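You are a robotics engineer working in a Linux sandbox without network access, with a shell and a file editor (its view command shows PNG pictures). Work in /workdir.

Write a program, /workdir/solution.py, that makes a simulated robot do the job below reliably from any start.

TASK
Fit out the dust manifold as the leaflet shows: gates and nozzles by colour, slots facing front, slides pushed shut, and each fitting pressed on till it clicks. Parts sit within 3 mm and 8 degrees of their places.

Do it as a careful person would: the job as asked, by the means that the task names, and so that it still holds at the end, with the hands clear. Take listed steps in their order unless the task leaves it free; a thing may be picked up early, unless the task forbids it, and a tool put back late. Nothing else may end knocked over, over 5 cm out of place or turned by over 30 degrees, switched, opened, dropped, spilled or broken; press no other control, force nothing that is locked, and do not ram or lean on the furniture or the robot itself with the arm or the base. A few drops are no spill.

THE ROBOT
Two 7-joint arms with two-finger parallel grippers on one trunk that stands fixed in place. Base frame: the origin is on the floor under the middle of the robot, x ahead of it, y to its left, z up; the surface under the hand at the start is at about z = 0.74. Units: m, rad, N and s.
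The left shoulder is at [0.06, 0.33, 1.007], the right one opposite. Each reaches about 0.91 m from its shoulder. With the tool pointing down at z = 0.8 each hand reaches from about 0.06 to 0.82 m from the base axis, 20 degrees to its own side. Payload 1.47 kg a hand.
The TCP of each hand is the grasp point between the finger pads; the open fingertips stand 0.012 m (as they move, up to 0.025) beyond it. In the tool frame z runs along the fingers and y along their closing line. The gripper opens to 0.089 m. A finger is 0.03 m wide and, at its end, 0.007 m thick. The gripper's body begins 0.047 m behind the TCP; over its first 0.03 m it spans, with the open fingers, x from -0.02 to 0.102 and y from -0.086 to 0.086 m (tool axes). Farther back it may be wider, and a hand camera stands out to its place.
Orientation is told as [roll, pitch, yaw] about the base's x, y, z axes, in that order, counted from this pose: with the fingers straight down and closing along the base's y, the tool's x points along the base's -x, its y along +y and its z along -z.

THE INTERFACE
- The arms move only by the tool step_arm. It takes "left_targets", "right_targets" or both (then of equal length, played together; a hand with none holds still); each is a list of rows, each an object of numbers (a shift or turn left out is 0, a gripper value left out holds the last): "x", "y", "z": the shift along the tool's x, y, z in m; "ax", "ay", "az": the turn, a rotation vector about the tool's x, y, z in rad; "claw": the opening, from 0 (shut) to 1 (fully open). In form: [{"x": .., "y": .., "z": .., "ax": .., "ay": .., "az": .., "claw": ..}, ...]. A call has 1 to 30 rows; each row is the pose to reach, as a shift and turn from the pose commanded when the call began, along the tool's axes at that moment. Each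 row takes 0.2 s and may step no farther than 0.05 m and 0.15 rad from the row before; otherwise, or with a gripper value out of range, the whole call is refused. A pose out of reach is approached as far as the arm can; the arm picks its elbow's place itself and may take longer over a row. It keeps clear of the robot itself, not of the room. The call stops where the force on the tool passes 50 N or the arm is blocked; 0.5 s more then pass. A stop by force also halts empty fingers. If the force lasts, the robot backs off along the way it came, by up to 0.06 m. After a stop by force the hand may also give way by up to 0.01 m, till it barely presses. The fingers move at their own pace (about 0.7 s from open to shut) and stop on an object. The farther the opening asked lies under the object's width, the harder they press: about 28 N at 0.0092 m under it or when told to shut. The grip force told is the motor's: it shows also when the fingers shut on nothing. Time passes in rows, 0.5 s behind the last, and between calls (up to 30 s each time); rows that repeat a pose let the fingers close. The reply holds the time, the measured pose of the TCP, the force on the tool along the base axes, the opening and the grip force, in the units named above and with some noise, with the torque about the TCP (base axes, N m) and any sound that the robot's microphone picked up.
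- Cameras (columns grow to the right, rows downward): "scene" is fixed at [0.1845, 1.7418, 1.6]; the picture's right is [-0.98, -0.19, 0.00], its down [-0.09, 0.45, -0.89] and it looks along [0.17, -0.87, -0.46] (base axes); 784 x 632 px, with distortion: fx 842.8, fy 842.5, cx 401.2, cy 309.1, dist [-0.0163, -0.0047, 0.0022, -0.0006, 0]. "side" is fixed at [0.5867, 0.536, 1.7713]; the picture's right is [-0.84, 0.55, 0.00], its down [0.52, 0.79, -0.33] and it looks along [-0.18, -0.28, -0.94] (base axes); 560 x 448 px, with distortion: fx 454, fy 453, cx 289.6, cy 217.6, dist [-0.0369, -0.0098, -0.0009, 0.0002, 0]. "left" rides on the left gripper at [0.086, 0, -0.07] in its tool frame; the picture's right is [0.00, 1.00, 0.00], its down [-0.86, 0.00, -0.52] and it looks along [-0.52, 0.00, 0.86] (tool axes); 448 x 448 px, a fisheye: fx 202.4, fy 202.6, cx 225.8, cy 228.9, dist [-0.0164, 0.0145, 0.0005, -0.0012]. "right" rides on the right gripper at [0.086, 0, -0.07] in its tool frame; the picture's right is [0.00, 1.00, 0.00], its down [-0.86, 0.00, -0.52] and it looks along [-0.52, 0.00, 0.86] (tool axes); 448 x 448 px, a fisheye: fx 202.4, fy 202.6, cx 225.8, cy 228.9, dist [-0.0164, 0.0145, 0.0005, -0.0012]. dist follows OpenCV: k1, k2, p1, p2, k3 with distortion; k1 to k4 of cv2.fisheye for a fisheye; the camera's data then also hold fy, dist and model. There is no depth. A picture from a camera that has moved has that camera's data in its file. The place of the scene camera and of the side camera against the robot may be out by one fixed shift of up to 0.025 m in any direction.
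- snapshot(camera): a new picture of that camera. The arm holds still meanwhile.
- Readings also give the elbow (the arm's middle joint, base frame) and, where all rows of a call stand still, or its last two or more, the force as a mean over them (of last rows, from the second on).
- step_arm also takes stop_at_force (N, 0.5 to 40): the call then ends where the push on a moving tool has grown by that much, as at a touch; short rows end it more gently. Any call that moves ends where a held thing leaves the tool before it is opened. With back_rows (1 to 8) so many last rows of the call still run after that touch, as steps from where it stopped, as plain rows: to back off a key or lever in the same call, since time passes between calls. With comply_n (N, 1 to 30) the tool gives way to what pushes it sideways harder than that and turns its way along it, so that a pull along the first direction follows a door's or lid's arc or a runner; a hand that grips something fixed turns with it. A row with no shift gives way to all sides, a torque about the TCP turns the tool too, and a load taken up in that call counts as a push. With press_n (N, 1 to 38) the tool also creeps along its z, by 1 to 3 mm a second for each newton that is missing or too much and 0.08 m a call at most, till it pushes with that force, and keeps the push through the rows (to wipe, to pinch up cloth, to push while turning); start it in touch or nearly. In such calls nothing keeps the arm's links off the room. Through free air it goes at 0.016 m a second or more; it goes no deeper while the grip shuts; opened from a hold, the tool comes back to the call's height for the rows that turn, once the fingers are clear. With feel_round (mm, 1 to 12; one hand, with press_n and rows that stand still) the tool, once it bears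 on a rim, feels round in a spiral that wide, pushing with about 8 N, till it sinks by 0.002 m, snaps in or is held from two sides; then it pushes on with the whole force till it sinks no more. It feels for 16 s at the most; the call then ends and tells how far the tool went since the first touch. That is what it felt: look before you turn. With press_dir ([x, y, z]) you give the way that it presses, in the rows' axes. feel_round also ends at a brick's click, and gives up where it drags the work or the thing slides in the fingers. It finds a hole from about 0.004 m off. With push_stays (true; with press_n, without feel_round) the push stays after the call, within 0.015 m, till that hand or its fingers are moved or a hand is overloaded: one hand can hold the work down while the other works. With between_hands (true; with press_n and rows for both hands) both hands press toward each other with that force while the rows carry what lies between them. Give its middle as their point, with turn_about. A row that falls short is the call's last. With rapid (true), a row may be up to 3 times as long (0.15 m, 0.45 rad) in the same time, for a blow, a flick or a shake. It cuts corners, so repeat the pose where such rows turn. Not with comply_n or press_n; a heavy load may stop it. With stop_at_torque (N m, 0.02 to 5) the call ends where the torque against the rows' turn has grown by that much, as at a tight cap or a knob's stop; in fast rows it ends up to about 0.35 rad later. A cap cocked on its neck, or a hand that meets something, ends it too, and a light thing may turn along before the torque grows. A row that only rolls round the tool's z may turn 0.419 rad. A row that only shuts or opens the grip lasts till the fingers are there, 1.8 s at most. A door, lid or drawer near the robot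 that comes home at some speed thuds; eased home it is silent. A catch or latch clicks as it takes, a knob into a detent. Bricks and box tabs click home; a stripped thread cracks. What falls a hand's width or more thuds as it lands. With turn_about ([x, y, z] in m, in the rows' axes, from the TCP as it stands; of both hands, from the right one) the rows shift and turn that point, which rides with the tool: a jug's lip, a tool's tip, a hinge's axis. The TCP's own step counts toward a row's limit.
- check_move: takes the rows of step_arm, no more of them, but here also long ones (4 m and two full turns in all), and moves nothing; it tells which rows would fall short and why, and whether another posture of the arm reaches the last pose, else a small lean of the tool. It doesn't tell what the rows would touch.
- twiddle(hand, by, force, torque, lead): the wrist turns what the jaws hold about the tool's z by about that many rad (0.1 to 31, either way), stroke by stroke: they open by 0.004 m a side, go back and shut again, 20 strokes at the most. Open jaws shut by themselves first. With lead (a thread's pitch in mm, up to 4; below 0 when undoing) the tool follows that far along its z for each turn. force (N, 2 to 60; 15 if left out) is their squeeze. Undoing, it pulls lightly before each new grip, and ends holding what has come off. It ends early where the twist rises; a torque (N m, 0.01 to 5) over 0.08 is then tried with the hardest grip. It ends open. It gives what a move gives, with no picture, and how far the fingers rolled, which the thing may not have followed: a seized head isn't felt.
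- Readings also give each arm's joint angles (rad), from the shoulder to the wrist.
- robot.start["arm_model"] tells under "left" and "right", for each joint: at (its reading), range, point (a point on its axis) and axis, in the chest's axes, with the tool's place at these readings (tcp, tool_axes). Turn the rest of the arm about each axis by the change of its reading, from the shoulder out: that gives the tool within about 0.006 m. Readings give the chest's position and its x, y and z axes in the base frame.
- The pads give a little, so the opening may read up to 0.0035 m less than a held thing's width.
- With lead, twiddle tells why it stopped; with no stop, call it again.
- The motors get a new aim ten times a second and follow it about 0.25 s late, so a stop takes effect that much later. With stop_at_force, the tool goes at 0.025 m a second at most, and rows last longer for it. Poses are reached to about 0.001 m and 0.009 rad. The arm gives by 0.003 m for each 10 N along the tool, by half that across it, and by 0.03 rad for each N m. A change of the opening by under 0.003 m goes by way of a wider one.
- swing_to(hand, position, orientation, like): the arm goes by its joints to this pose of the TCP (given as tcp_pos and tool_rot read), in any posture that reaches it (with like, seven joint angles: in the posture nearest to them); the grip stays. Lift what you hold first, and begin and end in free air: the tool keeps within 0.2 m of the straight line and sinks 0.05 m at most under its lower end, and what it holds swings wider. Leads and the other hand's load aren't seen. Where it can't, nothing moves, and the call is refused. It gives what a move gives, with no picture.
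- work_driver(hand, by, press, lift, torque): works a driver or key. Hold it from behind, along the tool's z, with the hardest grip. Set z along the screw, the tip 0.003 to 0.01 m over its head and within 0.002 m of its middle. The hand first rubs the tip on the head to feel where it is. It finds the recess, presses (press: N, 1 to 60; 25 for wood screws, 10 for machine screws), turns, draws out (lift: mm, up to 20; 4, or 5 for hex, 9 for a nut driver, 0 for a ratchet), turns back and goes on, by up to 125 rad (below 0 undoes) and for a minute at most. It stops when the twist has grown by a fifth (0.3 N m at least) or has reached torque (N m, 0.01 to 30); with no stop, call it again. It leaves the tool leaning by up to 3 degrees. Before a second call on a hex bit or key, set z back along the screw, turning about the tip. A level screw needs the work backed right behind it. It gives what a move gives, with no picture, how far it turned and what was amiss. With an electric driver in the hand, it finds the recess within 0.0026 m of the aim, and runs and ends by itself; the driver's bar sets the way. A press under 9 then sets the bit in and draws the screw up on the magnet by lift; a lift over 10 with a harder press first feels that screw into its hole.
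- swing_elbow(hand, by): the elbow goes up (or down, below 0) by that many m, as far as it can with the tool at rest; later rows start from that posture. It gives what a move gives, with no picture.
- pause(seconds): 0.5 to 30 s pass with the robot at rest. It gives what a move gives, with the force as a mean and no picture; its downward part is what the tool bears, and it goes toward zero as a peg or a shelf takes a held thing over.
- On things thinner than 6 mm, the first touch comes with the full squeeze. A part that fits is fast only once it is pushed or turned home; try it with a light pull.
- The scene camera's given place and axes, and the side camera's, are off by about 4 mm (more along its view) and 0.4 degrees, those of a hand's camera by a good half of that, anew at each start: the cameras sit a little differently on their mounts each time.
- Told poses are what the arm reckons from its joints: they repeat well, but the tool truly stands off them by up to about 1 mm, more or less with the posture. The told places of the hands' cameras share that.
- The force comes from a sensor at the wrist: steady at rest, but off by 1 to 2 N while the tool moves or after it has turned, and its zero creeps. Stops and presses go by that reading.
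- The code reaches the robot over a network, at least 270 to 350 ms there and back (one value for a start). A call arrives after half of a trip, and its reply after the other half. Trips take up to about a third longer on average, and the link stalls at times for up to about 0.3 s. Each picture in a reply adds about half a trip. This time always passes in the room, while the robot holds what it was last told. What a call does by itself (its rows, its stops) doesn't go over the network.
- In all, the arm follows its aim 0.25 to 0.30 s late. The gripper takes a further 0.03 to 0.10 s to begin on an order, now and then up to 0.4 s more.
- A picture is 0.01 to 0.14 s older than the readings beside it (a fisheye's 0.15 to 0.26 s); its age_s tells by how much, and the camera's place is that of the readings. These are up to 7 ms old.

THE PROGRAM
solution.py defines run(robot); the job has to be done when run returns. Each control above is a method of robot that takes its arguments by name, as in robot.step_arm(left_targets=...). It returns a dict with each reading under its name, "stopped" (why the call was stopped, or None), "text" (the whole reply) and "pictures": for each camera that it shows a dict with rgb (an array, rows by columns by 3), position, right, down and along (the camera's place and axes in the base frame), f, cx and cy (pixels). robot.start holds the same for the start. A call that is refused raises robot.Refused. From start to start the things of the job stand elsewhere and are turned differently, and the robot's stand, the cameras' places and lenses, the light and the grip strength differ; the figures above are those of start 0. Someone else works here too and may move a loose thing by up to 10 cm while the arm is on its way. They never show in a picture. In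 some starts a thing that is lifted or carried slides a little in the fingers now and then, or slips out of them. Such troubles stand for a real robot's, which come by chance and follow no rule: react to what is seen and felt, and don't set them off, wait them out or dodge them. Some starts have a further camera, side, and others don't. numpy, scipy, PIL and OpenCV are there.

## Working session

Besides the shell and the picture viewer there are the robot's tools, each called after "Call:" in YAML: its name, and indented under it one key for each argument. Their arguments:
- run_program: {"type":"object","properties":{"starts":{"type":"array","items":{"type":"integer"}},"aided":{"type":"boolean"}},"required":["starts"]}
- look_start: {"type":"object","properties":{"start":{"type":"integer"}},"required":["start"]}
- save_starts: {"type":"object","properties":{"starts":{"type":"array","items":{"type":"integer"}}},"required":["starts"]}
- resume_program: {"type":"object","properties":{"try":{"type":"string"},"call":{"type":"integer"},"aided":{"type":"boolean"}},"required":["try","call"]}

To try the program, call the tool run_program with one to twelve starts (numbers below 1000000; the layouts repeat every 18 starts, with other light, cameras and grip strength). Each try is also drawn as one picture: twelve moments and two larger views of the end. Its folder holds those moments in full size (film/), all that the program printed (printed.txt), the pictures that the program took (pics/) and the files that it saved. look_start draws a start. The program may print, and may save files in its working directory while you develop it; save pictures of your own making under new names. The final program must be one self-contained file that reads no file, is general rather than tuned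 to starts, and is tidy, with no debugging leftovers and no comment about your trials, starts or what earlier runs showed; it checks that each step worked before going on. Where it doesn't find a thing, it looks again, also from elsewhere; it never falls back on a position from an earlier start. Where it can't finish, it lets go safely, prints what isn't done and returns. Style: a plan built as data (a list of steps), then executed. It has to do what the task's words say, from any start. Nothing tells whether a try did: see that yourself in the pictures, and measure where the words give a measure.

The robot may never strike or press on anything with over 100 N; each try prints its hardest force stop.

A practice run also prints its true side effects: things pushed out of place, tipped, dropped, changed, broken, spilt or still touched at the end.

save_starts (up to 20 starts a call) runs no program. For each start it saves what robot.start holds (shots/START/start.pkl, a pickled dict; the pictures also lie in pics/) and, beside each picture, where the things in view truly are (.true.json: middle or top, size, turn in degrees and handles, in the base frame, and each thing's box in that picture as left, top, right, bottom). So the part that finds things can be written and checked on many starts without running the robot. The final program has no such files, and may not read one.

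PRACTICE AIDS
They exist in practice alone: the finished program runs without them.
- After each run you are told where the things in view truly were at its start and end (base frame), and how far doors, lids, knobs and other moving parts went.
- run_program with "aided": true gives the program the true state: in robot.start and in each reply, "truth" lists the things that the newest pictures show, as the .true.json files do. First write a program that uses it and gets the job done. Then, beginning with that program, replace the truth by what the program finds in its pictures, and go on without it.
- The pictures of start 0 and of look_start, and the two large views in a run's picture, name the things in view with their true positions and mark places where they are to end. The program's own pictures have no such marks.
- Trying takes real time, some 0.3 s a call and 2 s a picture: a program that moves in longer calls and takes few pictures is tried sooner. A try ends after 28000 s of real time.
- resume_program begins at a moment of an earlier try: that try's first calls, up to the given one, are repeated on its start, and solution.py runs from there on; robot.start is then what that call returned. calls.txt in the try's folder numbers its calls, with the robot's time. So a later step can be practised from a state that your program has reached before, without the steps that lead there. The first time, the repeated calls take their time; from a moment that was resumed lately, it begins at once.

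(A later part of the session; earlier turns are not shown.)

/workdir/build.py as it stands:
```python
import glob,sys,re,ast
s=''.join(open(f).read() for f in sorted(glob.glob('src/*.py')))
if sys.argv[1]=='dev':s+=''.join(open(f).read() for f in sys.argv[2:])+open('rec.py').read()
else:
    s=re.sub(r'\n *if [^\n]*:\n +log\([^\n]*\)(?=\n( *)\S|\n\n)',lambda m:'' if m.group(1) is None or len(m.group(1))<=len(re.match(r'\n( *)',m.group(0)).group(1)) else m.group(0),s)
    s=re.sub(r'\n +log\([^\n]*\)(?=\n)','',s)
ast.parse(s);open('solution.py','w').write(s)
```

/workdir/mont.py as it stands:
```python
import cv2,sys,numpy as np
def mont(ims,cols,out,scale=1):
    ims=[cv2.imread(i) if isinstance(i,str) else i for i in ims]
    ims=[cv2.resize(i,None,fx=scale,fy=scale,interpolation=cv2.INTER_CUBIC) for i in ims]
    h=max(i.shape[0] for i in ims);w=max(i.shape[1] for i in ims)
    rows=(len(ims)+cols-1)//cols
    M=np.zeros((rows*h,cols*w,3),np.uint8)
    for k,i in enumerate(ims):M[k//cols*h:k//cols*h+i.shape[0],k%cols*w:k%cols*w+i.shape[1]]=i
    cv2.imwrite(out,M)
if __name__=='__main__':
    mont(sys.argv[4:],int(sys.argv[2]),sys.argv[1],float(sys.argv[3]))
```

```bash
cd /workdir && cat src/f_arm.py src/h_plan.py rec.py
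```

```text
# ---------------------------------------------------------------- arms

OPEN = 0.0889
REACH = 0.649                # from the shoulder to the wrist
HAND = 0.247                 # from the wrist to the TCP
MID_TWIST = 2.9              # twists count from half a turn below this to half a turn above


class Setback(Exception):
    """Something did not go as meant; the step has to be tried anew."""


class Arm:
    def __init__(self, robot, side):
        self.robot, self.side, self.sign = robot, side, 1 if side == "left" else -1
        start, picture = robot.start, robot.start["pictures"][side]
        self.shoulder = np.add(start["chest position"], start["arm_model"][side]["point"][0])
        self.load = None             # the part held
        self.grip = self.first_grip = np.eye(4)      # its pose in the tool's frame, now and as it was taken
        self.read(start)
        self.aim, self.arrivals = self.T, 1
        camera = pose(picture["position"], Rotation.from_matrix(
            np.transpose([picture["right"], picture["down"], picture["along"]])).as_rotvec())
        self.mount = inv(self.T) @ camera
        self.parking = self.join(np.r_[self.shoulder + (0.24, 0.25 * self.sign, 0.045), 0, 0, 0, 1.2])

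    def read(self, reply):
        self.T = tool_pose(reply, self.side)
        self.gap = reply[self.side + "_finger_gap"]
        self.swivel = abs(reply[self.side + "_joint angles"][2])     # 0 with the elbow at its highest
        self.stopped = reply["stopped"]
        self.heard = str(reply.get("heard") or "")
        self.clicked = "snap" in self.heard or "click" in self.heard
        if self.load:
            self.load.T = self.T @ self.grip

    # A tool pose is handled as place, lean and twist. The twist counts from the
    # direction of the arm, so ways between poses never cross the wrist's stop.

    def bearing(self, place, axis):
        return heading((place - HAND * axis - self.shoulder).T)

    def split(self, T):
        place, axis = T[..., :3, 3], T[..., :3, 2]
        lean = unit(np.cross(axis, Z)) * np.arccos(np.clip(-axis[..., 2:], -1, 1))
        yaw = heading(Rotation.from_rotvec(-lean).apply(-T[..., :3, 0]).T)
        twist = MID_TWIST + wrap(self.sign * (yaw - self.bearing(place, axis)) - MID_TWIST)
        return np.concatenate([place, lean, twist[..., None]], -1)

    def join(self, values):
        leaning = pose(values[:3], values[3:6])
        yaw = self.bearing(values[:3], -leaning[:3, 2]) + self.sign * values[6]
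        return leaning @ rot(yaw * Z) @ DOWN

    def way(self, start, end, stride=0.04, turn=0.13):
        """Poses that lead from start to end."""
        a, b = self.split(start), self.split(end)
        step = b - a
        yaw = self.sign * step[6] + self.bearing(b[:3], end[:3, 2]) - self.bearing(a[:3], start[:3, 2])
        for n in itertools.count(1 + int(max(norm(step[:3]) / stride, abs(yaw) / turn))):
            poses = [self.join(a + step * i / n) for i in range(n + 1)]
            if all(norm(between(A, B)[1]) <= turn for A, B in zip(poses, poses[1:])):
                return poses[1:]

    def spare(self, poses):
        """How much farther the arm could stretch at each pose."""
        axis, out = poses[..., :3, 2], backed(poses, HAND)[..., :3, 3] - self.shoulder
        level = unit(out * (1, 1, 0))
        crank = unit(level - axis * (level * axis).sum(-1, keepdims=True))
        return REACH - norm(out - 0.076 * crank, axis=-1)

    def strain(self, poses):
        """How awkward each pose is for the arm, coming from where it is; infinite out of reach."""
        values, spare = self.split(poses), self.spare(poses)
        near = np.maximum(0.30 - norm((backed(poses, HAND)[..., :3, 3] - self.shoulder)[..., :2], axis=-1), 0)
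        twist, lean = abs(values[..., 6] - np.pi), norm(values[..., 3:6], axis=-1)
        cost = (2 * lean ** 2 + (np.maximum(0.05 - spare, 0) / 0.03) ** 2 + (near / 0.08) ** 2
                + (np.maximum(twist - 2.8, 0) / 0.25) ** 2 + 0.05 * abs(values[..., 6] - self.split(self.aim)[6]))
        return np.where((spare < 0.008) | (twist > 3.25) | (lean > 1.1) | (near > 0.15), np.inf, cost)

    def within_reach(self, T):
        """The pose, leaned away from the shoulder as far as that is needed."""
        axis = unit(np.cross(T[:3, 3] - self.shoulder, Z))
        poses = np.array([moved(T, turn=lean * axis) for lean in np.arange(0, 0.8, 0.05)])
        return poses[np.minimum(self.spare(poses), 0.025).argmax()]

    def is_at(self, T, slack=1):
        shift, turn = between(T, self.T)
        return norm(shift) < 0.0035 * slack and norm(turn) < 0.035 * slack

    def targets(self, poses, gap=None, winding=False):
        """The rows for some poses; with winding, their turns run on past half a turn."""
        rows, last = [], np.zeros(3)
        for T in poses:
            shift, turn = between(np.eye(4), inv(self.aim) @ T)
            if winding:
                last = turn = min(turn, turn - 2 * np.pi * unit(turn), key=lambda option: norm(option - last))
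            rows.append(dict(zip(("x", "y", "z", "ax", "ay", "az"), map(float, (*shift, *turn)))))
            if gap is not None:
                rows[-1]["claw"] = float(min(gap / OPEN, 1))
        return {self.side + "_targets": rows}

    def can_follow(self, stations):
        poses = [self.aim]
        for T in stations:
            poses += self.way(poses[-1], T, 0.2, 0.6)
        return "fall short" not in self.robot.check_move(**self.targets(poses[1:31], winding=True))["text"]

    def send(self, poses, gap=None, along=None, **options):
        """One call of step_arm. A move by feel ends somewhere on its line along."""
        self.read(self.robot.step_arm(**self.targets(poses, gap), **options))
        self.aim = poses[-1]
        shift, turn = between(self.aim, self.T)
        # Rows count from the commanded pose, which is not told. The arm comes to rest
        # around it, so it is estimated as a running mean over the arrivals in free air.
        if "measured one" in str(self.stopped):
            self.aim, self.arrivals = self.T, 1
        elif along is not None:
            self.aim = moved(self.aim, along * (shift @ along) * bool(self.stopped))
        elif self.is_at(self.aim, 3):
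            self.arrivals = min(self.arrivals + 1, 6) if self.is_at(self.aim) else 1
            self.aim = moved(self.aim, shift / self.arrivals, turn / self.arrivals)
        if self.load and self.gap < self.load.width - 0.005:
            part, self.load = self.load, None
            part.known, part.fell = False, True
            raise Setback(f"the {part.name} left the fingers")

    def go(self, *stations, gap=None, stride=0.04):
        poses = [self.aim]
        for T in stations:
            poses += self.way(poses[-1], T, stride) + [T]
        for i in range(1, len(poses), 30):
            end = poses[i:i + 30][-1]
            self.send(poses[i:i + 30], gap)
            if not self.stopped and not self.is_at(end) and self.is_at(end, 3):
                self.send(self.way(self.aim, end), gap)
            if self.stopped or not self.is_at(end, 1.5):
                raise Setback(f"the {self.side} arm did not get there: {self.stopped or 'it fell short'}")

    def feel(self, direction, distance, force, stride=0.002):
        """Goes straight on till a touch; tells whether there was one."""
        n = int(np.clip(np.ceil(distance / stride), 1, 30))
        poses = [moved(self.aim, direction * distance * (i + 1) / n) for i in range(n)]
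        self.send(poses, along=direction, stop_at_force=force)
        return bool(self.stopped)

    def feel_round(self, direction, force):
        """Feels round for an opening, and pushes into it."""
        self.send([self.aim] * 6, along=direction, press_n=force, feel_round=4,
                  press_dir=(direction @ self.aim[:3, :3]).tolist())

    def set_gap(self, gap):
        self.send([self.aim], gap, along=np.zeros(3))

    def swing(self, T):
        """Goes to a pose by the joints, into the posture with the elbow up."""
        angles = Rotation.from_matrix((T @ DOWN)[:3, :3]).as_euler("xyz")
        out = norm((T[:3, 3] - self.shoulder)[:2])
        posture = [-self.sign * self.bearing(T[:3, 3], T[:3, 2]), 4 * (out - 0.5), 0, 2, 0, 1.3, self.split(T)[6] - np.pi]
        self.read(self.robot.swing_to(hand=self.side, position=T[:3, 3].tolist(),
                                      orientation=angles.tolist(), like=list(map(float, posture))))
        self.aim, self.arrivals = (T, 2) if self.is_at(T) else (self.T, 1)

    def raise_elbow(self):
        """Left to itself the elbow drifts sideways, till the shoulder runs into its stop."""
        if 0.5 < self.swivel < 1.5:
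            with contextlib.suppress(self.robot.Refused):
                self.read(self.robot.swing_elbow(hand=self.side, by=0.15))

    def view(self):
        picture = self.robot.snapshot(camera=self.side)["pictures"][self.side]
        return View(picture, self.T @ self.mount, Body(hand_shape(self.gap), self.T))


# ---------------------------------------------------------------- the plan

Step = collections.namedtuple("Step", "text action arguments")
COLOURS = ("red", "yellow", "blue")
ATTEMPTS = 5


def make_plan():
    """The steps in the leaflet's order."""
    plan = [Step("find the manifold and the parts", Fitter.survey, ())]
    plan += [Step(f"press on the {c} gate, slot to the front", Fitter.press_on, (f"{c} gate",)) for c in COLOURS]
    plan += [Step(f"shut the {c} gate with a slide", Fitter.slide_in, (f"{c} gate's slide",)) for c in COLOURS]
    plan += [Step(f"press on the {c} nozzle", Fitter.press_on, (f"{c} nozzle",)) for c in COLOURS]
    plan += [Step(f"press on the {name}", Fitter.press_on, (name,)) for name in ("end cap", "hose cuff")]
    return plan + [Step("take the hands clear", Fitter.park, ())]


def carry_out(fitter, step):
    for _ in range(ATTEMPTS):
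        try:
            step.action(fitter, *step.arguments)
            return True
        except (Setback, fitter.robot.Refused) as trouble:
            print(f"{step.text}: {trouble}")
            fitter.recover()
    return False


def run(robot):
    fitter, plan = Fitter(robot), make_plan()
    for k, step in enumerate(plan):
        if not carry_out(fitter, step):
            print("Not done: " + "; ".join(later.text for later in plan[k:]))
            with contextlib.suppress(Setback, robot.Refused):
                fitter.park()
            return
    print("The manifold is fitted out.")
import pickle as _pk, time as _tm, traceback as _tb
class _Rec:
    def __init__(s,robot):
        s._r=robot;s.start=robot.start;s.Refused=robot.Refused;s.log=[('start',{},s._pack(robot.start))]
    def _pack(s,r):
        if not isinstance(r,dict):return r
        r=dict(r)
        if r.get('pictures'):r['pictures']={c:dict(p,rgb=cv2.imencode('.png',p['rgb'])[1]) for c,p in r['pictures'].items() if c in('left','right')}
        return r
    def __getattr__(s,n):
        def f(**k):
            try:r=getattr(s._r,n)(**k)
            except s.Refused as e:
                s.log.append((n,k,('refused',str(e))));raise
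            s.log.append((n,k,s._pack(r)));return r
        return f
_run=run
def run(robot):
    global _REC
    _REC=r=_Rec(robot);t=_tm.process_time()
    try:_run(r)
    except Exception:print(_tb.format_exc()[-600:])
    finally:
        _pk.dump(r.log,open('log.pkl','wb'));print('calls',len(r.log),'pics',sum(l[0]=='snapshot' for l in r.log),'cpu %.0f'%(_tm.process_time()-t))
np.set_printoptions(precision=2,suppress=True,linewidth=200)
_LOG=[];_print=print
def log(*a):
    _LOG.append(f'{len(_REC.log)-1} '+' '.join(f'{x:.2f}' if isinstance(x,(float,np.floating)) else '['+' '.join(f'{v:.2f}'.rstrip('0').rstrip('.') if abs(v)<1 else f'{v:.1f}' for v in x)+']' if isinstance(x,np.ndarray) else str(x) for x in a))
    open('dev.txt','a').write(_LOG[-1]+'\n')
def print(*a):
    log('PRINT',*a);_print(len(_REC.log)-1,*[str(x)[-330:] for x in a])
_STATE={};_view=Arm.view;_init=Worker.__init__
def _i(s,r):
    global _W
    _W=s;_init(s,r)
def _v(a):
    v=_view(a);w=_W.world
    _STATE[len(_REC.log)-1]=dict(side=a.side,T=a.T,mount=a.mount,gap=a.gap,load=a.load and a.load.name,grip=a.grip,manifold=w.manifold.T,surveyed=w.surveyed,leaflet=w.leaflet.T,parts={n:(p.T,p.known,p.fitted,p.cradled,p.handled,p.rest and p.rest.T) for n,p in w.parts.items()})
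    _pk.dump(_STATE,open('state.pkl','wb'));return v
Worker.__init__=_i;Arm.view=_v
```

```bash
cd /workdir && cat src/g_job.py
```

```text
# ---------------------------------------------------------------- moving and looking

HOVER = 0.075                # how far back from a grasp the hand looks at it
SLACK = 0.012                # how much wider than a part the fingers open round it
SURVEY = [(0.55, -0.15), (0.55, 0.4), (0.62, 0.12), (0.66, 0.55), (0.66, -0.3),
          (0.42, 0.62), (0.4, 0.25), (0.4, -0.1), (0.45, -0.42)]


class Worker:
    """Two arms, of which one works while the other is parked."""

    def __init__(self, robot):
        self.robot, self.world = robot, World()
        self.arms = [Arm(robot, "right"), Arm(robot, "left")]
        self.arm = None

    def rise(self, place):
        """Lifts the hand over a place on the table, high enough to swing the arm; returns that pose."""
        arm = self.arm
        T = arm.join(np.r_[place[:2], BENCH + 0.26, 0, 0, 0, np.clip(arm.split(arm.aim)[6], 0.4, 4.5)])
        T = arm.within_reach(T)
        try:
            self.travel(arm, T)
        except Setback:
            if arm.T[2, 3] < BENCH + 0.2:
                raise
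        return T

    def park(self):
        arm = self.arm
        if arm and not arm.is_at(arm.parking):
            self.rise(arm.shoulder + 0.4 * unit((arm.aim[:3, 3] - arm.shoulder) * (1, 1, 0)))
            arm.swing(arm.parking)
        self.arm = None

    def use(self, arm):
        if arm is not self.arm:
            self.park()
            self.arm = arm

    def can_follow(self, arm, stations):
        if arm.swivel > 1.5 and not arm.load:
            self.park()
        self.use(arm)
        arm.raise_elbow()
        return arm.can_follow(stations)

    def travel(self, arm, goal, gap=None):
        """Takes the hand to a pose, over all that is in the way."""
        self.use(arm)
        arm.raise_elbow()
        points, boxes = self.world.obstacles([arm.load]), hand_boxes(round(max(arm.gap, gap or 0), 3))
        if arm.load:
            held = apply(arm.grip, arm.load.shape.cloud)
            boxes = np.concatenate([boxes, [[held.min(0), held.max(0)]]])
        for height in np.arange(0.075, 0.32, 0.02):
            up, over = (arm.within_reach(moved(T, rise * Z)) if (rise := height - headroom(T, boxes)) > 0 else T
                        for T in (arm.aim, goal))
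            way = [up, *arm.way(up, over, 0.025, 0.25)]
            if all(headroom(T, boxes) > 0.06 and clearance(points, T, boxes) > 0.012 for T in way):
                arm.go(*(T for T in (up, over) if T is not arm.aim and T is not goal), goal,
                       gap=gap, stride=0.025 if arm.load else 0.04)
                return
        raise Setback("there is no clear way")

    def take_stand(self, options, gap=OPEN, room=0.015):
        """Takes an empty hand to the easiest of some poses, each given with an arm and a cost."""
        points = self.world.obstacles()
        options = [(arm, T, cost + arm.strain(T) + 0.4 * (arm is not self.arm)) for arm, T, cost in options]
        for arm, T, cost in sorted(options, key=lambda option: option[2]):
            if cost < np.inf and clearance(points, T, hand_boxes(gap)) > room and self.can_follow(arm, [T]):
                self.travel(arm, T, gap)
                return T
        raise Setback("no hand can get there")

    def look_at(self, point, heights, out=0.0, cost=lambda eye: 0, arms=None):
        """A view of a point on the table from a hand above it, moved out toward its camera's side."""
        point, options = np.r_[point[:2], BENCH], []
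        for arm, height, twist, lean in itertools.product(arms or self.arms, heights, np.arange(0.2, 6.1, 0.25),
                                                          (0, 0.2, 0.4, 0.6)):
            turn = lean * unit(np.cross(point - arm.shoulder, Z))
            T = arm.join(np.r_[point, turn, twist]) @ pose((out, 0, -height))
            if headroom(T, hand_boxes(OPEN)) > 0.07:
                options.append((arm, T, cost((T @ arm.mount)[:3, 3])))
        self.take_stand(options)
        return self.arm.view()

    def calibrate(self, views, with_manifold):
        """Finds how each camera sits on its mount, from where it sees the fingers and the manifold."""
        manifold, start = self.world.manifold, self.world.manifold.T
        fingers = {view: Body(hand_shape(OPEN, BLACK, 0), view.hand.T) for _, view in views}
        bare = {view: View(view.picture, view.T, fingers[view]) for _, view in views}
        mounts = [arm.mount for arm in self.arms]

        def arrange(x):
            for arm, mount, (shift, turn) in zip(self.arms, mounts, x[:12].reshape(2, 2, 3)):
                arm.mount = pose(3 * MM * shift, 0.3 * DEG * turn) @ mount
            manifold.T = moved(start, 3 * MM * x[12:15] * (1, 1, 0), DEG * x[14] * Z)
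            for (arm, view), error in zip(views, x[15:].reshape(-1, 3)):
                bare[view].T = view.hand.T @ arm.mount
                view.T = moved(bare[view].T, 0.4 * MM * error)

        sights = [(bare[view], [fingers[view]]) for _, view in views]
        sights += [(view, [manifold]) for _, view in views if with_manifold]
        quality = adjust(sights, 15 + 3 * len(views), arrange, radii=(4, 2, 2) if with_manifold else (12, 8, 5, 3, 2))
        self.world.surveyed = manifold.T
        log("mounts", *[np.r_[between(m, a.mount)[0] * 1e3, between(m, a.mount)[1] / DEG] for a, m in zip(self.arms, mounts)], manifold.place * 1e3, quality)
        if quality < 0.45:
            raise Setback("the hand cameras could not be calibrated")

    def survey(self):
        world, views = self.world, []
        self.park()
        for arm in self.arms[::-1]:
            arm.swing(arm.parking)
        for k, point in enumerate(SURVEY):
            view = self.look_at(point, [0.26], arms=self.arms[k:k + 1])
            views.append((self.arm, view))
            if k > 0:
                self.calibrate(views, with_manifold=False)
                world.find_manifold([view for _, view in views])
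            if world.manifold.found:
                break
        else:
            raise Setback("the manifold is not in sight")
        world.find_leaflet([view for _, view in views])
        for arm in self.arms[::-1]:
            for side in (-X, unit(X + arm.sign * Y)):
                point = apply(world.manifold.T, 0.05 * arm.sign * Y)
                views.append((arm, self.look_at(point, [0.16, 0.2], 0, lambda eye: -10 * (eye - point) @ side, [arm])))
        self.calibrate(views, with_manifold=True)
        world.find_leaflet([view for _, view in views])
        for _, view in views:
            world.observe(view)

    def find(self, part):
        """Looks until it is known where a part lies and which way round."""
        kin = [other.place for other in self.world.parts.values() if type(other) is type(part) and other.found]
        likely = part.place if part.found else np.mean([part.goal[:3, 3], *kin], 0)
        points = sorted(SURVEY, key=lambda point: norm(point - likely[:2]) - 1.5 * self.world.unseen(point))
        searches = [(point, [0.24]) for point in points]
        if part.found:
            searches = [(part.place, [0.21]), *searches[:2], (part.place, [0.14, 0.2]), *searches[2:]]
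        for point, heights in searches:
            if not part.known:
                self.world.observe(self.look_at(point, heights))
        eyes = []

        def cost(eye):
            gain = sum(part.clarity(apply(inv(part.T @ twin), eye) / MM) * 4 ** (votes - part.votes[0])
                       for twin, votes in zip(part.twins, part.votes))
            return sum(2 * (norm(eye - other) < 0.06) for other in eyes) - gain

        while part.known and not part.sure and len(eyes) < 6:
            view = self.look_at(part.place, [0.095, 0.13, 0.2], 0.085, cost)
            eyes.append(view.eye)
            self.world.observe(view, part)
            log(" votes", part.votes)
        if not part.known:
            raise Setback(f"the {part.name} is not in sight")


# ---------------------------------------------------------------- handling

Handling = collections.namedtuple("Handling", "arm grasp width spin goal")


def crowding(points, T, width):
    """The cost of how near the hand comes to things as it takes or leaves a part."""
    room = 0.03
    for back, gap in ((0, width + SLACK), (0, width), (0.03, width + SLACK), (HOVER, OPEN)):
        room = min(room, clearance(points, backed(T, back), hand_boxes(gap)) + 1.5 * MM * (gap == width))
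        if room < 2 * MM:
            return np.inf
    body_room = clearance(points, T, hand_boxes(width)[8:])
    return 6 * max(1 - room / 0.008, 0) ** 2 + 3 * max(1 - body_room / 0.02, 0) ** 2


def efforts(arms, grasps, ends):
    """The tool poses (by grasp and end) that hold a part at some poses, and each arm's strain there."""
    tools = np.asarray(ends)[None] @ grasps[0][:, None]
    low = np.array([headroom(T, hand_boxes(width)) < 1.5 * MM for T, width in zip(tools, grasps[1])])
    fit = ~low & (tools[..., 2, 2] < -0.4)
    strain = np.full((len(arms), *fit.shape), np.inf)
    for row, arm in zip(strain, arms if fit.any() else []):
        row[fit] = np.maximum(arm.strain(tools[fit]), arm.strain(backed(tools[fit], HOVER)))
    return tools, strain


class Handler(Worker):
    def choose(self, part, grasps, starts, goals, goal_costs=0.0, arms=None):
        """The easiest way to hold a part at one of its starts and one of its goals, or None."""
        poses, widths, costs = grasps
        arms, points = arms or self.arms, self.world.obstacles([part])
        tools, strains = zip(efforts(arms, grasps, starts), efforts(arms, grasps, goals))
        strains[1][:] += goal_costs
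        costs = costs + np.array([[0.4 * (arm is not self.arm)] for arm in arms])
        least, checked = [strain.min(2) for strain in strains], set()
        for _ in range(8000):
            total = costs + least[0] + least[1]
            a, g = np.unravel_index(total.argmin(), total.shape)
            if total[a, g] == np.inf:
                break
            picks = [strain[a, g].argmin() for strain in strains]
            fresh = [end for end in (0, 1) if (end, g, picks[end]) not in checked]
            for end in fresh:
                checked.add((end, g, picks[end]))
                strains[end][:, g, picks[end]] += crowding(points, tools[end][g, picks[end]], widths[g])
                least[end][:, g] = strains[end][:, g].min(1)
            if fresh:
                continue
            stations = []
            for end in (1,) if arms[a].load else (0, 1):
                T = tools[end][g, picks[end]]
                stations += [backed(T, HOVER), T, backed(T, HOVER)]
                if not self.can_follow(arms[a], stations):
                    log(" cannot follow", arms[a].side, end, arms[a].split(T))
                    strains[end][a][norm(tools[end] - T, axis=(2, 3)) < 0.3] = np.inf
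                    least[end] = strains[end].min(2)
                    break
            else:
                log(" plan", arms[a].side, total[a, g], len(checked), *[arms[a].split(t[g, j])[[3, 4, 6]] for t, j in zip(tools, picks)], poses[g][:3, 3] * 1e3, widths[g] * 1e3)
                return Handling(arms[a], poses[g], widths[g], inv(part.T) @ starts[picks[0]], picks[1])
        return None

    def table_goals(self, part):
        """Poses to let a part go in over the table, those it then settles in, and the cost of going on from there."""
        releases, rests, costs = [], [], []
        for place, lie, flip, twin, yaw in itertools.product(
                self.world.free_places(part), part.lies, part.flips, part.twins, range(0, 360, 30)):
            spot = pose(np.r_[place, 0], yaw * DEG * Z)
            rests.append(spot @ part.lying(lie) @ flip @ twin)
            releases.append([*(spot @ part.lying(lie + tip * (unit(lie) if lie[0] else Y)) @ flip @ twin
                               for tip in part.tips), moved(rests[-1], 6 * MM * Z)])
            tilt = np.arccos(np.clip(rests[-1][2, :3] @ part.goal[2, :3], -1, 1)) if not part.rest else 1 - rests[-1][2, 2]
            costs.append(25 + 8 * tilt)
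        points, (_, widths, grasp_costs) = self.world.obstacles([part]), part.grasps
        tools, at_seat = efforts(self.arms, part.grasps, part.release @ part.spins[::2])
        for g, j in np.argwhere(at_seat.min(0) < np.inf):
            at_seat[:, g, j] += crowding(points, tools[g, j], widths[g])
        onward = efforts(self.arms, part.grasps, rests)[1] + (at_seat.min(2) + grasp_costs)[..., None]
        ways = len(releases[0])
        costs = np.minimum(costs, onward.min((0, 1)))[:, None] + 3 * (np.arange(ways) > 0)
        return np.concatenate(releases), np.repeat(rests, ways, 0), costs.ravel()

    def fetch(self, part):
        """Takes a part so that it can be fitted; returns the spin in which it is to go on its seat."""
        for _ in range(6):
            self.find(part)
            direct = self.choose(part, part.grasps, part.T @ part.spins, part.release @ part.spins)
            if direct:
                if self.pick(part, direct):
                    return part.spins[direct.goal]
            elif not any(self.lay_anew(other) for other in self.world.neighbours(part)):
                part.known = False
                raise Setback(f"no hand can take the {part.name}")
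        raise Setback(f"the {part.name} could not be taken")

    def lay_anew(self, part):
        """Moves a part to a free place and a better lie; tells whether a hand could go for it."""
        releases, rests, costs = self.table_goals(part)
        handling = self.choose(part, part.grasps, part.T @ part.spins, releases, costs)
        if handling and self.pick(part, handling):
            self.put_down(releases[handling.goal], rests[handling.goal])
        return bool(handling)

    def pick(self, part, handling):
        """Takes a part and lifts it, unless it turns out not to lie as planned."""
        arm, grasp, width, spin, _ = handling
        planned = part.T @ spin
        self.travel(arm, backed(planned @ grasp, HOVER), OPEN)
        self.world.observe(arm.view(), part)
        T = part.T @ spin
        if len(part.spins) > 1:
            T = T @ rot(between(T, planned)[1] @ T[:3, 2] * Z)
        shift, turn = between(planned, T)
        if not part.known or norm(shift) > 0.006 or norm(turn) > 0.15 or not self.take_hold(part, T, grasp, width):
            return False
        part.handled, part.cradled = True, False
        arm.go(moved(arm.aim, 0.03 * Z), stride=0.01)
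        return True

    def take_hold(self, part, T, grasp, width):
        """Goes in from the hover and grips a part that has the pose T; backs off where it is not as thought."""
        arm, tool = self.arm, T @ grasp
        arm.go(backed(tool, 0.045), gap=width + SLACK, stride=0.015)
        arm.feel(tool[:3, 2], 0.045, 7, 0.005)
        score, seen = self.world.judge(arm.view(), part, T, ON_TABLE / 5, part.cradled, (5, 3, 2))
        log(" at grasp", part.name, score, between(T, seen)[0] * 1e3, between(T, seen)[1][2] / DEG, arm.stopped)
        if not arm.is_at(tool, 1.2) or score < 0.4 or norm(between(T, seen)[0]) > 0.005:
            arm.go(backed(arm.aim, 0.05), stride=0.02)
            part.known = False
            return False
        arm.set_gap(0)
        if abs(arm.gap - width) > part.leeway:
            log("gap", arm.gap * 1e3)
            self.let_go(max(width, arm.gap))
            part.known, part.votes[:] = False, 0
            return False
        # The pads centre the part and square it; it keeps its place and its turn between them.
        shift, turn = between(inv(grasp), inv(arm.T) @ T)
        arm.grip = arm.first_grip = moved(inv(grasp), shift * (1, 0, 1), turn * Y)
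        arm.load, part.width = part, width
        return True

    def let_go(self, width):
        arm = self.arm
        arm.load = None
        arm.set_gap(width + SLACK)
        arm.go(backed(arm.aim, HOVER), stride=0.02)

    def sight_load(self, view, doubt=0.11):
        """Measures how the part sits in the fingers. That it has slid has to fit better by doubt."""
        arm, part, judge = self.arm, self.arm.load, self.world.judge
        taken, axis = arm.T @ arm.first_grip, arm.T[:3, 1]
        score, T = judge(view, part, taken, play((0.6, 0.2, 0.3), (0.3, 0.4, 0.3), arm.T), radii=(3, 2))
        slips = np.array([np.r_[-4 * MM * Z, 0 * Z], 0.15 * np.r_[np.cross(axis, taken[:3, 3] - apply(arm.T, 0.015 * Z)), axis]])
        freedom = np.r_[slips, play((0.4, 0.2, 0), (0, 0, 0), arm.T)[:2]]
        starts = [moved(taken, *(x @ slips).reshape(2, 3)) for x in np.array(
            [(0, 0), (1.5, 0), (-1, 0), (0.5, 1.2), (0.5, -1.2), (0, 2.4), (0, -2.4), (0, 4), (0, -4)])]
        better, slid = max((judge(view, part, start, freedom, radii=(6, 3, 2)) for start in starts), key=lambda fit: fit[0])
        log(" held", *(x for s, U in ((score, T), (better, slid)) for x in (s, *(v * k for v, k in zip(between(arm.first_grip, inv(arm.T) @ U), (1e3, 1 / DEG))))))
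        part.T = slid if better > score + doubt else T
        arm.grip = inv(arm.T) @ part.T
        return max(score, better)

    def put_down(self, release, rest):
        """Sets the held part on the table."""
        arm, part = self.arm, self.arm.load
        self.travel(arm, moved(release, 0.06 * Z) @ inv(arm.grip))
        arm.feel(-Z, 0.066, 4, 0.004)
        part.T, part.known = rest, False
        self.let_go(part.width)

    def recover(self):
        """After a setback: sets down what the hand holds, and parks it."""
        arm = self.arm
        for last_resort in (False, True):
            with contextlib.suppress(Setback, self.robot.Refused):
                if part := arm and arm.load:
                    place = self.world.free_places(part)[0]
                    if last_resort or arm.swivel > 1.5 or not arm.is_at(arm.aim):
                        arm.swing(self.rise(place))
                    releases, rests, costs = self.table_goals(part)
                    grasps = inv(arm.grip)[None], [part.width], np.zeros(1)
                    handling = not last_resort and self.choose(part, grasps, [arm.parking @ arm.grip], releases, costs, [arm])
                    lowered = moved(part.T, np.r_[place - part.place[:2], BENCH - apply(part.T, part.shape.cloud)[:, 2].min()])
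                    if arm.load:
                        self.put_down(*((releases[handling.goal], rests[handling.goal]) if handling else [lowered] * 2))
                self.park()


# ---------------------------------------------------------------- fitting

CATCH = 7.5 * MM             # a fitting meets its catch within this of its seat
GIVE = 0.3 * MM              # how far the arm gives for each newton


class Fitter(Handler):
    def line_up(self, part, spin, doubt=0.11):
        """Brings the held part before its seat, measures both, and returns the tool's pose at the seat."""
        arm, world = self.arm, self.world
        stand = moved(part.goal @ spin, world.manifold.T[:3, :3] @ part.standoff) @ inv(arm.grip)
        self.travel(arm, stand if arm.spare(stand) > 0.008 else arm.within_reach(stand))
        view = arm.view()
        world.sight_manifold(view)
        score = self.sight_load(view, doubt)
        release = part.release @ spin @ inv(arm.grip)
        if (score < 0.45 or norm(between(arm.first_grip, arm.grip)[1]) > part.sway
                or clearance(world.obstacles([part]), release, hand_boxes(part.width)) < 0.3 * MM):
            raise Setback(f"the {part.name} has slid too far in the fingers")
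        return part.goal @ spin @ inv(arm.grip)

    def approach(self, entry):
        """From where the part was measured to just before its seat: across, then down."""
        arm = self.arm
        arm.go(moved(entry, max(arm.aim[2, 3] - entry[2, 3], 0) * Z), entry, stride=0.02)

    def press_on(self, name):
        part = self.world.parts[name]
        if not part.fitted:
            spin = self.fetch(part)
            if not any(self.press_home(part, self.line_up(part, spin, doubt)) for doubt in (0.11, 0.03, 0.25)):
                raise Setback(f"the {name} did not click")
            part.T, part.fitted = part.goal, True
            self.let_go(part.width)
        self.check_seat(part)

    def press_home(self, part, tool):
        """Presses the held part on till it clicks; where it does not, draws it off again."""
        arm, way, run_up = self.arm, part.goal[:3, :3] @ part.way, part.depth + 0.008

        def left():
            return between(arm.T, tool)[0] @ way

        self.approach(moved(tool, -run_up * way))
        arm.feel(way, run_up, 7)
        log(" left", between(arm.T, tool)[0] * 1e3, arm.heard)
        if left() > CATCH and not arm.clicked:
            arm.feel_round(way, 12)
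            log(" round", between(arm.T, tool)[0] * 1e3, arm.heard, str(arm.stopped)[30:60])
        for force in (13, 19, 25):
            if not arm.clicked and (left() < CATCH or not arm.stopped):
                arm.feel(way, max(left(), 0) + 0.003 + force * GIVE, force, 0.0012)
                log(" press", force, left() * 1e3, arm.heard)
        if arm.clicked:
            return True
        home = left() < 2.5 * MM
        if home:
            arm.feel(way, 0.006, 3)
            if arm.feel(-way, 0.006, 7, 0.001) and left() < 3.5 * MM:
                return True
        for _ in range(3):
            if left() < run_up - 0.003:
                arm.feel(-way, run_up - left(), 25)
        if home and len(part.twins) > 1:
            arm.grip, part.votes[:] = arm.grip @ part.flips[-1 if part.fell else 0], 0
            raise Setback(f"the {part.name} went on without a click: it may be the wrong way round")
        return False

    def slide_in(self, name):
        part = self.world.parts[name]
        if not part.fitted:
            tool = self.line_up(part, self.fetch(part))
            tries = (0, 0), (0, 1.2), (0, -1.2), (1.2, 0), (-1.2, 0), (0, 2.4), (0, -2.4), (0, 3.6)
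            if not any(self.enter_slot(part, moved(tool, (0, y * MM, z * MM))) for y, z in tries):
                raise Setback(f"the {name} did not go into its slot")
            part.T, part.fitted = part.goal @ pose(between(part.goal, part.T)[0] @ part.goal[:3, 0] * X), True
            self.let_go(part.width)
        self.push_shut(part)
        self.check_seat(part)

    def enter_slot(self, part, tool):
        """Feeds the held slide into its slot; where it does not go in, draws it back."""
        arm, way, run_up = self.arm, part.goal[:3, 0], part.depth + 0.006

        def left():
            return between(arm.T, tool)[0] @ way

        self.approach(moved(tool, -run_up * way))
        arm.feel(way, 0.013, 3.5, 0.001)
        log(" enter", between(arm.T, tool)[0] * 1e3, between(arm.T, tool)[1] / DEG, bool(arm.stopped))
        for _ in range(2):
            if part.short + 0.003 < left() < part.depth - 0.004:
                arm.feel(way, left() - part.short, 6)
        if left() < part.short + 0.008:
            return True
        arm.go(moved(arm.aim, (between(arm.aim, tool)[0] @ way - run_up) * way), stride=0.005)
        return False

    def push_shut(self, part):
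        """Pushes a slide's tab against its gate with the fingertips."""
        gap, way = 0.016, part.goal[:3, 0]
        run_up = between(part.T, part.goal)[0] @ way + 0.014
        tab, corner = pose((-29.5 * MM - run_up, 0, -6 * MM)), pose(np.array([15.5, 0, -fingertip(gap)]) * MM)
        poses = [part.goal @ tab @ rot(-lean * Y) @ DOWN @ corner for lean in np.arange(0.1, 0.8, 0.1)]
        self.take_stand([(arm, T, arm.strain(backed(moved(T, run_up * way), 0.05)))
                         for arm in self.arms for T in poses], gap, 0.005)
        arm = self.arm
        start = arm.aim
        for force in (6, 8, 11):
            left = run_up - between(start, arm.T)[0] @ way
            if left > 0.8 * MM:
                arm.feel(way, left + 0.004, force, 0.0015)
        log(" pushed", (run_up - between(start, arm.T)[0] @ way) * 1e3)
        part.T = part.goal
        arm.go(moved(arm.aim, -0.008 * way))
        arm.go(backed(arm.aim, 0.05), gap=OPEN)

    def check_seat(self, part):
        """Measures a part that has been put on, and objects if it is not at its seat."""
        self.arm.set_gap(OPEN)
        view = self.arm.view()
        part.fitted = False
        self.world.sight_manifold(view)
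        freedom = play(0.5 + 3 * abs(part.way), (0.2, 0.2, 3), part.goal)
        score, T = self.world.judge(view, part, part.goal, freedom)
        shift, turn = between(part.goal, T)
        log("SEATED", part.name, score, shift * 1e3, turn / DEG)
        part.known = part.fitted = score > 0.5
        if not part.fitted:
            raise Setback(f"the {part.name} is not on its seat")
        part.T = moved(part.goal, turn=turn * Z * isinstance(part, Gate))
```

```bash
cd /workdir && python build.py dev && python -c "import solution" && cat lg.py dv.py ch.py && ls runs
```

```text
import pickle,cv2,sys,glob,numpy as np
def loadlog(run):
    L=pickle.load(open(f'runs/{run}/log.pkl','rb'))
    for n,k,r in L:
        if isinstance(r,dict):
            for p in (r.get('pictures') or {}).values():p['rgb']=cv2.imdecode(p['rgb'],1)
    return L
if __name__=='__main__':
    L=loadlog(sys.argv[1]);a=int(sys.argv[2]);b=int(sys.argv[3])
    f=lambda v,n:' '.join(f'{x:.{n}f}' for x in v)
    for i,(n,k,r) in list(enumerate(L))[a:b]:
        s=k.get('hand') or k.get('camera') or ('left' if 'left_targets' in k else 'right')
        if n in('snapshot','start'):print(i,n,s[0]);continue
        if n=='check_move' or not isinstance(r,dict):print(i,n,s[0],str(r.get('text') if isinstance(r,dict) else r)[:int(sys.argv[4]) if len(sys.argv)>4 else 130]);continue
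        print(i,n[:5],s[0],len(k.get(s+'_targets',[])),*[f'{x[:5]}={v}' for x,v in k.items() if np.isscalar(v) and x!='hand'],f"t{r['t']:.0f}|",f(np.array(r[s+'_tcp_pos'])*1000,1),'|',f(r[s+'_tool_rot'],3),'|F',f(r[s+'_contact_force'],0),'|g%.1f'%(r[s+'_finger_gap']*1000),'|q',f(r[s+'_joint angles'],1),r.get('heard') or '',(r['stopped'] or '')[:int(sys.argv[4]) if len(sys.argv)>4 else 30])
from lg import *
from mont import mont
import glob,time
for f in sorted(glob.glob('src/*.py')):exec(compile(open(f).read(),f,'exec'))
np.set_printoptions(precision=2,suppress=True,linewidth=170)
PAL=np.array([(90,110,140),(0,0,255),(0,220,255),(255,60,0),(0,200,0),(255,255,255),(0,0,0),(255,150,255),(99,99,99)],np.uint8)
RUNS6=[f'006_start{i}' for i in (0,2,3,4,6,8,9,11,12,13,15,17)]
def snaps(L):
    last=L[0][2]
    for i,(n,k,r) in enumerate(L):
        if n=='snapshot':yield i,k['camera'],r['pictures'][k['camera']],last,r.get('truth')
        elif isinstance(r,dict) and 'left_tcp_pos' in r:last=r
def camT(p):
    return pose(p['position'],Rotation.from_matrix(np.array([p['right'],p['down'],p['along']]).T).as_rotvec())
import types
VERB=[0]
def log(*a):
    if VERB[0]:print(*[f'{x:.2f}' if isinstance(x,(float,np.floating)) else x for x in a])
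def overlay(v,bodies,crop=None,scale=1):
    d=Drawing(v,bodies);im=(255*(v.rgb/255)**.8).astype(np.uint8)[...,::-1];o0=np.zeros(2)
    if crop is not None:
        c,h=crop;o0=np.round(v.project(c))-h;im=cv2.getRectSubPix(im.copy(),(2*h,2*h),tuple(map(float,o0+h-.5)))
    im=cv2.resize(im,None,fx=scale,fy=scale,interpolation=cv2.INTER_CUBIC)
    for b in bodies:
        for u in Outline(v,b,d).in_picture()[0]:cv2.circle(im,tuple(np.round((u-o0+.5)*scale-.5).astype(int).tolist()),int(scale>2),(0,255,0),-1)
    return im
def err(part,truth):
    key=part.name.split()[-1];key={'gate':'blast gate'}.get(key,key)
    ts=[t for t in truth if key in t['name']]
    if not ts:return None
    t=min(ts,key=lambda t:norm(part.place-t['centre']))
    return (part.place-t['centre'])*1e3,wrap(heading(part.T[:,0])-(t['yaw']+90)*DEG)/DEG if len(part.spins)==1 else wrap(heading(part.T[:,2])-(t['yaw']+(70 if 'cap' in key else -104.5))*DEG)/DEG if part.rest else 0
import functools as _ft
@_ft.lru_cache(2)
def rundata(run):return loadlog(run),pickle.load(open(f'runs/{run}/state.pkl','rb'))
def restore(run,i):
    L,S=rundata(run);s=S[i];F=Fitter(types.SimpleNamespace(start=L[0][2],check_move=lambda **k:{'text':'ok'}));W=F.world
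    a=F.arm=[a for a in F.arms if a.side==s['side']][0];a.T=a.aim=s['T'];a.mount=pose(0.5e-3*Z*run.startswith('008'))@s['mount'];a.gap=s['gap'];a.grip=a.first_grip=s['grip'];a.load=W.parts.get(s['load'])
    F.park=lambda:None
    W.manifold.T,W.surveyed,W.leaflet.T=s['manifold'],s['surveyed'],s['leaflet']
    for n,(T,k,f,c,h,r) in s['parts'].items():
        p=W.parts[n];p.T,p.known,p.fitted,p.cradled,p.handled=T,k,f,c,h
        if p.rest:p.rest.T=r
    S0=[x for x in S.values() if sum(v[1] for v in x['parts'].values())>5][0];W.places=[v[0][:2,3] for v in S0['parts'].values() if v[1]]
    if a.load:a.load.width=a.gap
    return F,View(L[i][2]['pictures'][a.side],a.T@a.mount,Body(hand_shape(a.gap),a.T)),L[i][2].get('truth')
import pickle,sys,numpy as np
L=pickle.load(open(f'runs/{sys.argv[1]}/log.pkl','rb'));a=int(sys.argv[2]) if len(sys.argv)>2 else 0;b=int(sys.argv[3]) if len(sys.argv)>3 else 9999
seen=[]
for i,(n,k,r) in enumerate(L):
    if isinstance(r,dict):
        for t in r.get('truth') or []:
            c=np.array(t['centre'])*1e3
            if not any(m==t['name'] and np.linalg.norm(c-d)<1.2 and abs((y-t['yaw']+90)%180-90)<3 for m,d,y in seen):
                seen.append((t['name'],c,t['yaw']))
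                if a<=i<=b:print(i,t['name'].split()[-1],c.round(1),t['yaw'],t.get('tilt'))
002_start1
003_start1
004_start1
005_start1
006_start0
006_start11
006_start12
006_start13
006_start15
006_start17
006_start2
006_start3
006_start4
006_start6
006_start8
006_start9
007_start0
007_start1
007_start4
008_start10
008_start11
008_start12
008_start13
008_start2
008_start3
008_start4
008_start5
008_start6
008_start7
008_start8
008_start9
```

Call:
run_program:
  starts: [4,6,14]
  aided: true

```text
start 4: the program ran to its end; ended at 581 s after 267 calls; force stops 0; side effects: none; picture: runs/009_start4/film.png
truly, at the start (base frame, m): gate slide middle [0.562, 0.105, 0.751], turned 47.0 degrees; gate slide middle [0.659, 0.099, 0.751], turned -22.0 degrees; gate slide middle [0.555, -0.061, 0.751], turned -153.0 degrees; blast gate middle [0.629, 0.236, 0.765], turned -65.0 degrees; hose nozzle middle [0.616, -0.159, 0.769], turned -97.0 degrees; blast gate middle [0.598, 0.443, 0.765], turned -128.0 degrees; hose nozzle middle [0.644, -0.075, 0.767], turned -56.0 degrees; blast gate middle [0.53, 0.292, 0.765], turned -87.0 degrees; hose nozzle middle [0.535, -0.368, 0.765], turned 175.0 degrees; pipe end cap middle [0.753, 0.367, 0.773], turned 37.0 degrees; vacuum hose cuff middle [0.707, -0.273, 0.773], turned 47.0 degrees
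truly, at the end (base frame, m): gate slide middle [0.734, 0.04, 0.848], turned -90.0 degrees; gate slide middle [0.735, -0.055, 0.848], turned -89.0 degrees; gate slide middle [0.734, 0.135, 0.848], turned -90.0 degrees; blast gate middle [0.74, 0.135, 0.839], turned -90.0 degrees; hose nozzle middle [0.74, 0.135, 0.876], turned -68.0 degrees; blast gate middle [0.74, 0.04, 0.839], turned -90.0 degrees; hose nozzle middle [0.74, 0.04, 0.873], turned -55.0 degrees; blast gate middle [0.74, -0.055, 0.839], turned -89.0 degrees; hose nozzle middle [0.74, -0.055, 0.872], turned -138.0 degrees; pipe end cap middle [0.74, 0.204, 0.782], turned -180.0 degrees; vacuum hose cuff middle [0.74, -0.136, 0.782], turned 0.0 degrees
267 The manifold is fitted out.
267 calls 268 pics 55 cpu 62

start 6: the program ran to its end; ended at 637 s after 287 calls; force stops 0; side effects: none; picture: runs/009_start6/film.png
truly, at the start (base frame, m): gate slide middle [0.469, 0.148, 0.751], turned -77.0 degrees; gate slide middle [0.562, 0.085, 0.751], turned 48.0 degrees; gate slide middle [0.456, 0.006, 0.751], turned 151.0 degrees; blast gate middle [0.63, 0.179, 0.765], turned -99.0 degrees; hose nozzle middle [0.602, -0.166, 0.769], turned -118.0 degrees; blast gate middle [0.636, 0.385, 0.765], turned -116.0 degrees; hose nozzle middle [0.518, -0.146, 0.767], turned 72.0 degrees; blast gate middle [0.45, 0.245, 0.765], turned -120.0 degrees; hose nozzle middle [0.64, -0.362, 0.765], turned 97.0 degrees; pipe end cap middle [0.744, 0.417, 0.773], turned -3.0 degrees; vacuum hose cuff middle [0.731, -0.324, 0.773], turned 11.0 degrees
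truly, at the end (base frame, m): gate slide middle [0.685, -0.054, 0.848], turned -90.0 degrees; gate slide middle [0.684, 0.04, 0.848], turned -90.0 degrees; gate slide middle [0.684, 0.135, 0.848], turned -90.0 degrees; blast gate middle [0.69, 0.135, 0.839], turned -90.0 degrees; hose nozzle middle [0.69, 0.134, 0.876], turned -60.0 degrees; blast gate middle [0.69, 0.04, 0.839], turned -90.0 degrees; hose nozzle middle [0.69, 0.04, 0.873], turned 103.0 degrees; blast gate middle [0.69, -0.055, 0.839], turned -90.0 degrees; hose nozzle middle [0.69, -0.055, 0.872], turned 156.0 degrees; pipe end cap middle [0.69, 0.204, 0.782], turned 0.0 degrees; vacuum hose cuff middle [0.69, -0.136, 0.782], turned 0.0 degrees
287 The manifold is fitted out.
287 calls 288 pics 54 cpu 64

start 14: the program ran to its end; ended at 665 s after 292 calls; force stops 0; side effects: none; picture: runs/009_start14/film.png
truly, at the start (base frame, m): gate slide middle [0.5, 0.245, 0.751], turned -97.0 degrees; gate slide middle [0.521, 0.146, 0.751], turned -116.0 degrees; gate slide middle [0.578, 0.059, 0.751], turned 85.0 degrees; blast gate middle [0.596, 0.233, 0.765], turned -66.0 degrees; hose nozzle middle [0.489, -0.15, 0.769], turned -105.0 degrees; blast gate middle [0.587, 0.553, 0.765], turned -149.0 degrees; hose nozzle middle [0.46, -0.036, 0.767], turned -67.0 degrees; blast gate middle [0.6, 0.387, 0.765], turned -66.0 degrees; hose nozzle middle [0.613, -0.134, 0.765], turned -13.0 degrees; pipe end cap middle [0.694, 0.459, 0.773], turned 37.0 degrees; vacuum hose cuff middle [0.738, -0.162, 0.773], turned 0.0 degrees
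truly, at the end (base frame, m): gate slide middle [0.684, 0.14, 0.848], turned -90.0 degrees; gate slide middle [0.684, 0.045, 0.848], turned -90.0 degrees; gate slide middle [0.684, 0.236, 0.848], turned -90.0 degrees; blast gate middle [0.69, 0.235, 0.839], turned -90.0 degrees; hose nozzle middle [0.69, 0.234, 0.876], turned -106.0 degrees; blast gate middle [0.69, 0.14, 0.839], turned -90.0 degrees; hose nozzle middle [0.69, 0.14, 0.873], turned -41.0 degrees; blast gate middle [0.69, 0.045, 0.839], turned -90.0 degrees; hose nozzle middle [0.69, 0.045, 0.871], turned 17.0 degrees; pipe end cap middle [0.69, 0.304, 0.782], turned 180.0 degrees; vacuum hose cuff middle [0.69, -0.036, 0.782], turned 0.0 degrees
292 The manifold is fitted out.
292 calls 293 pics 56 cpu 65
```

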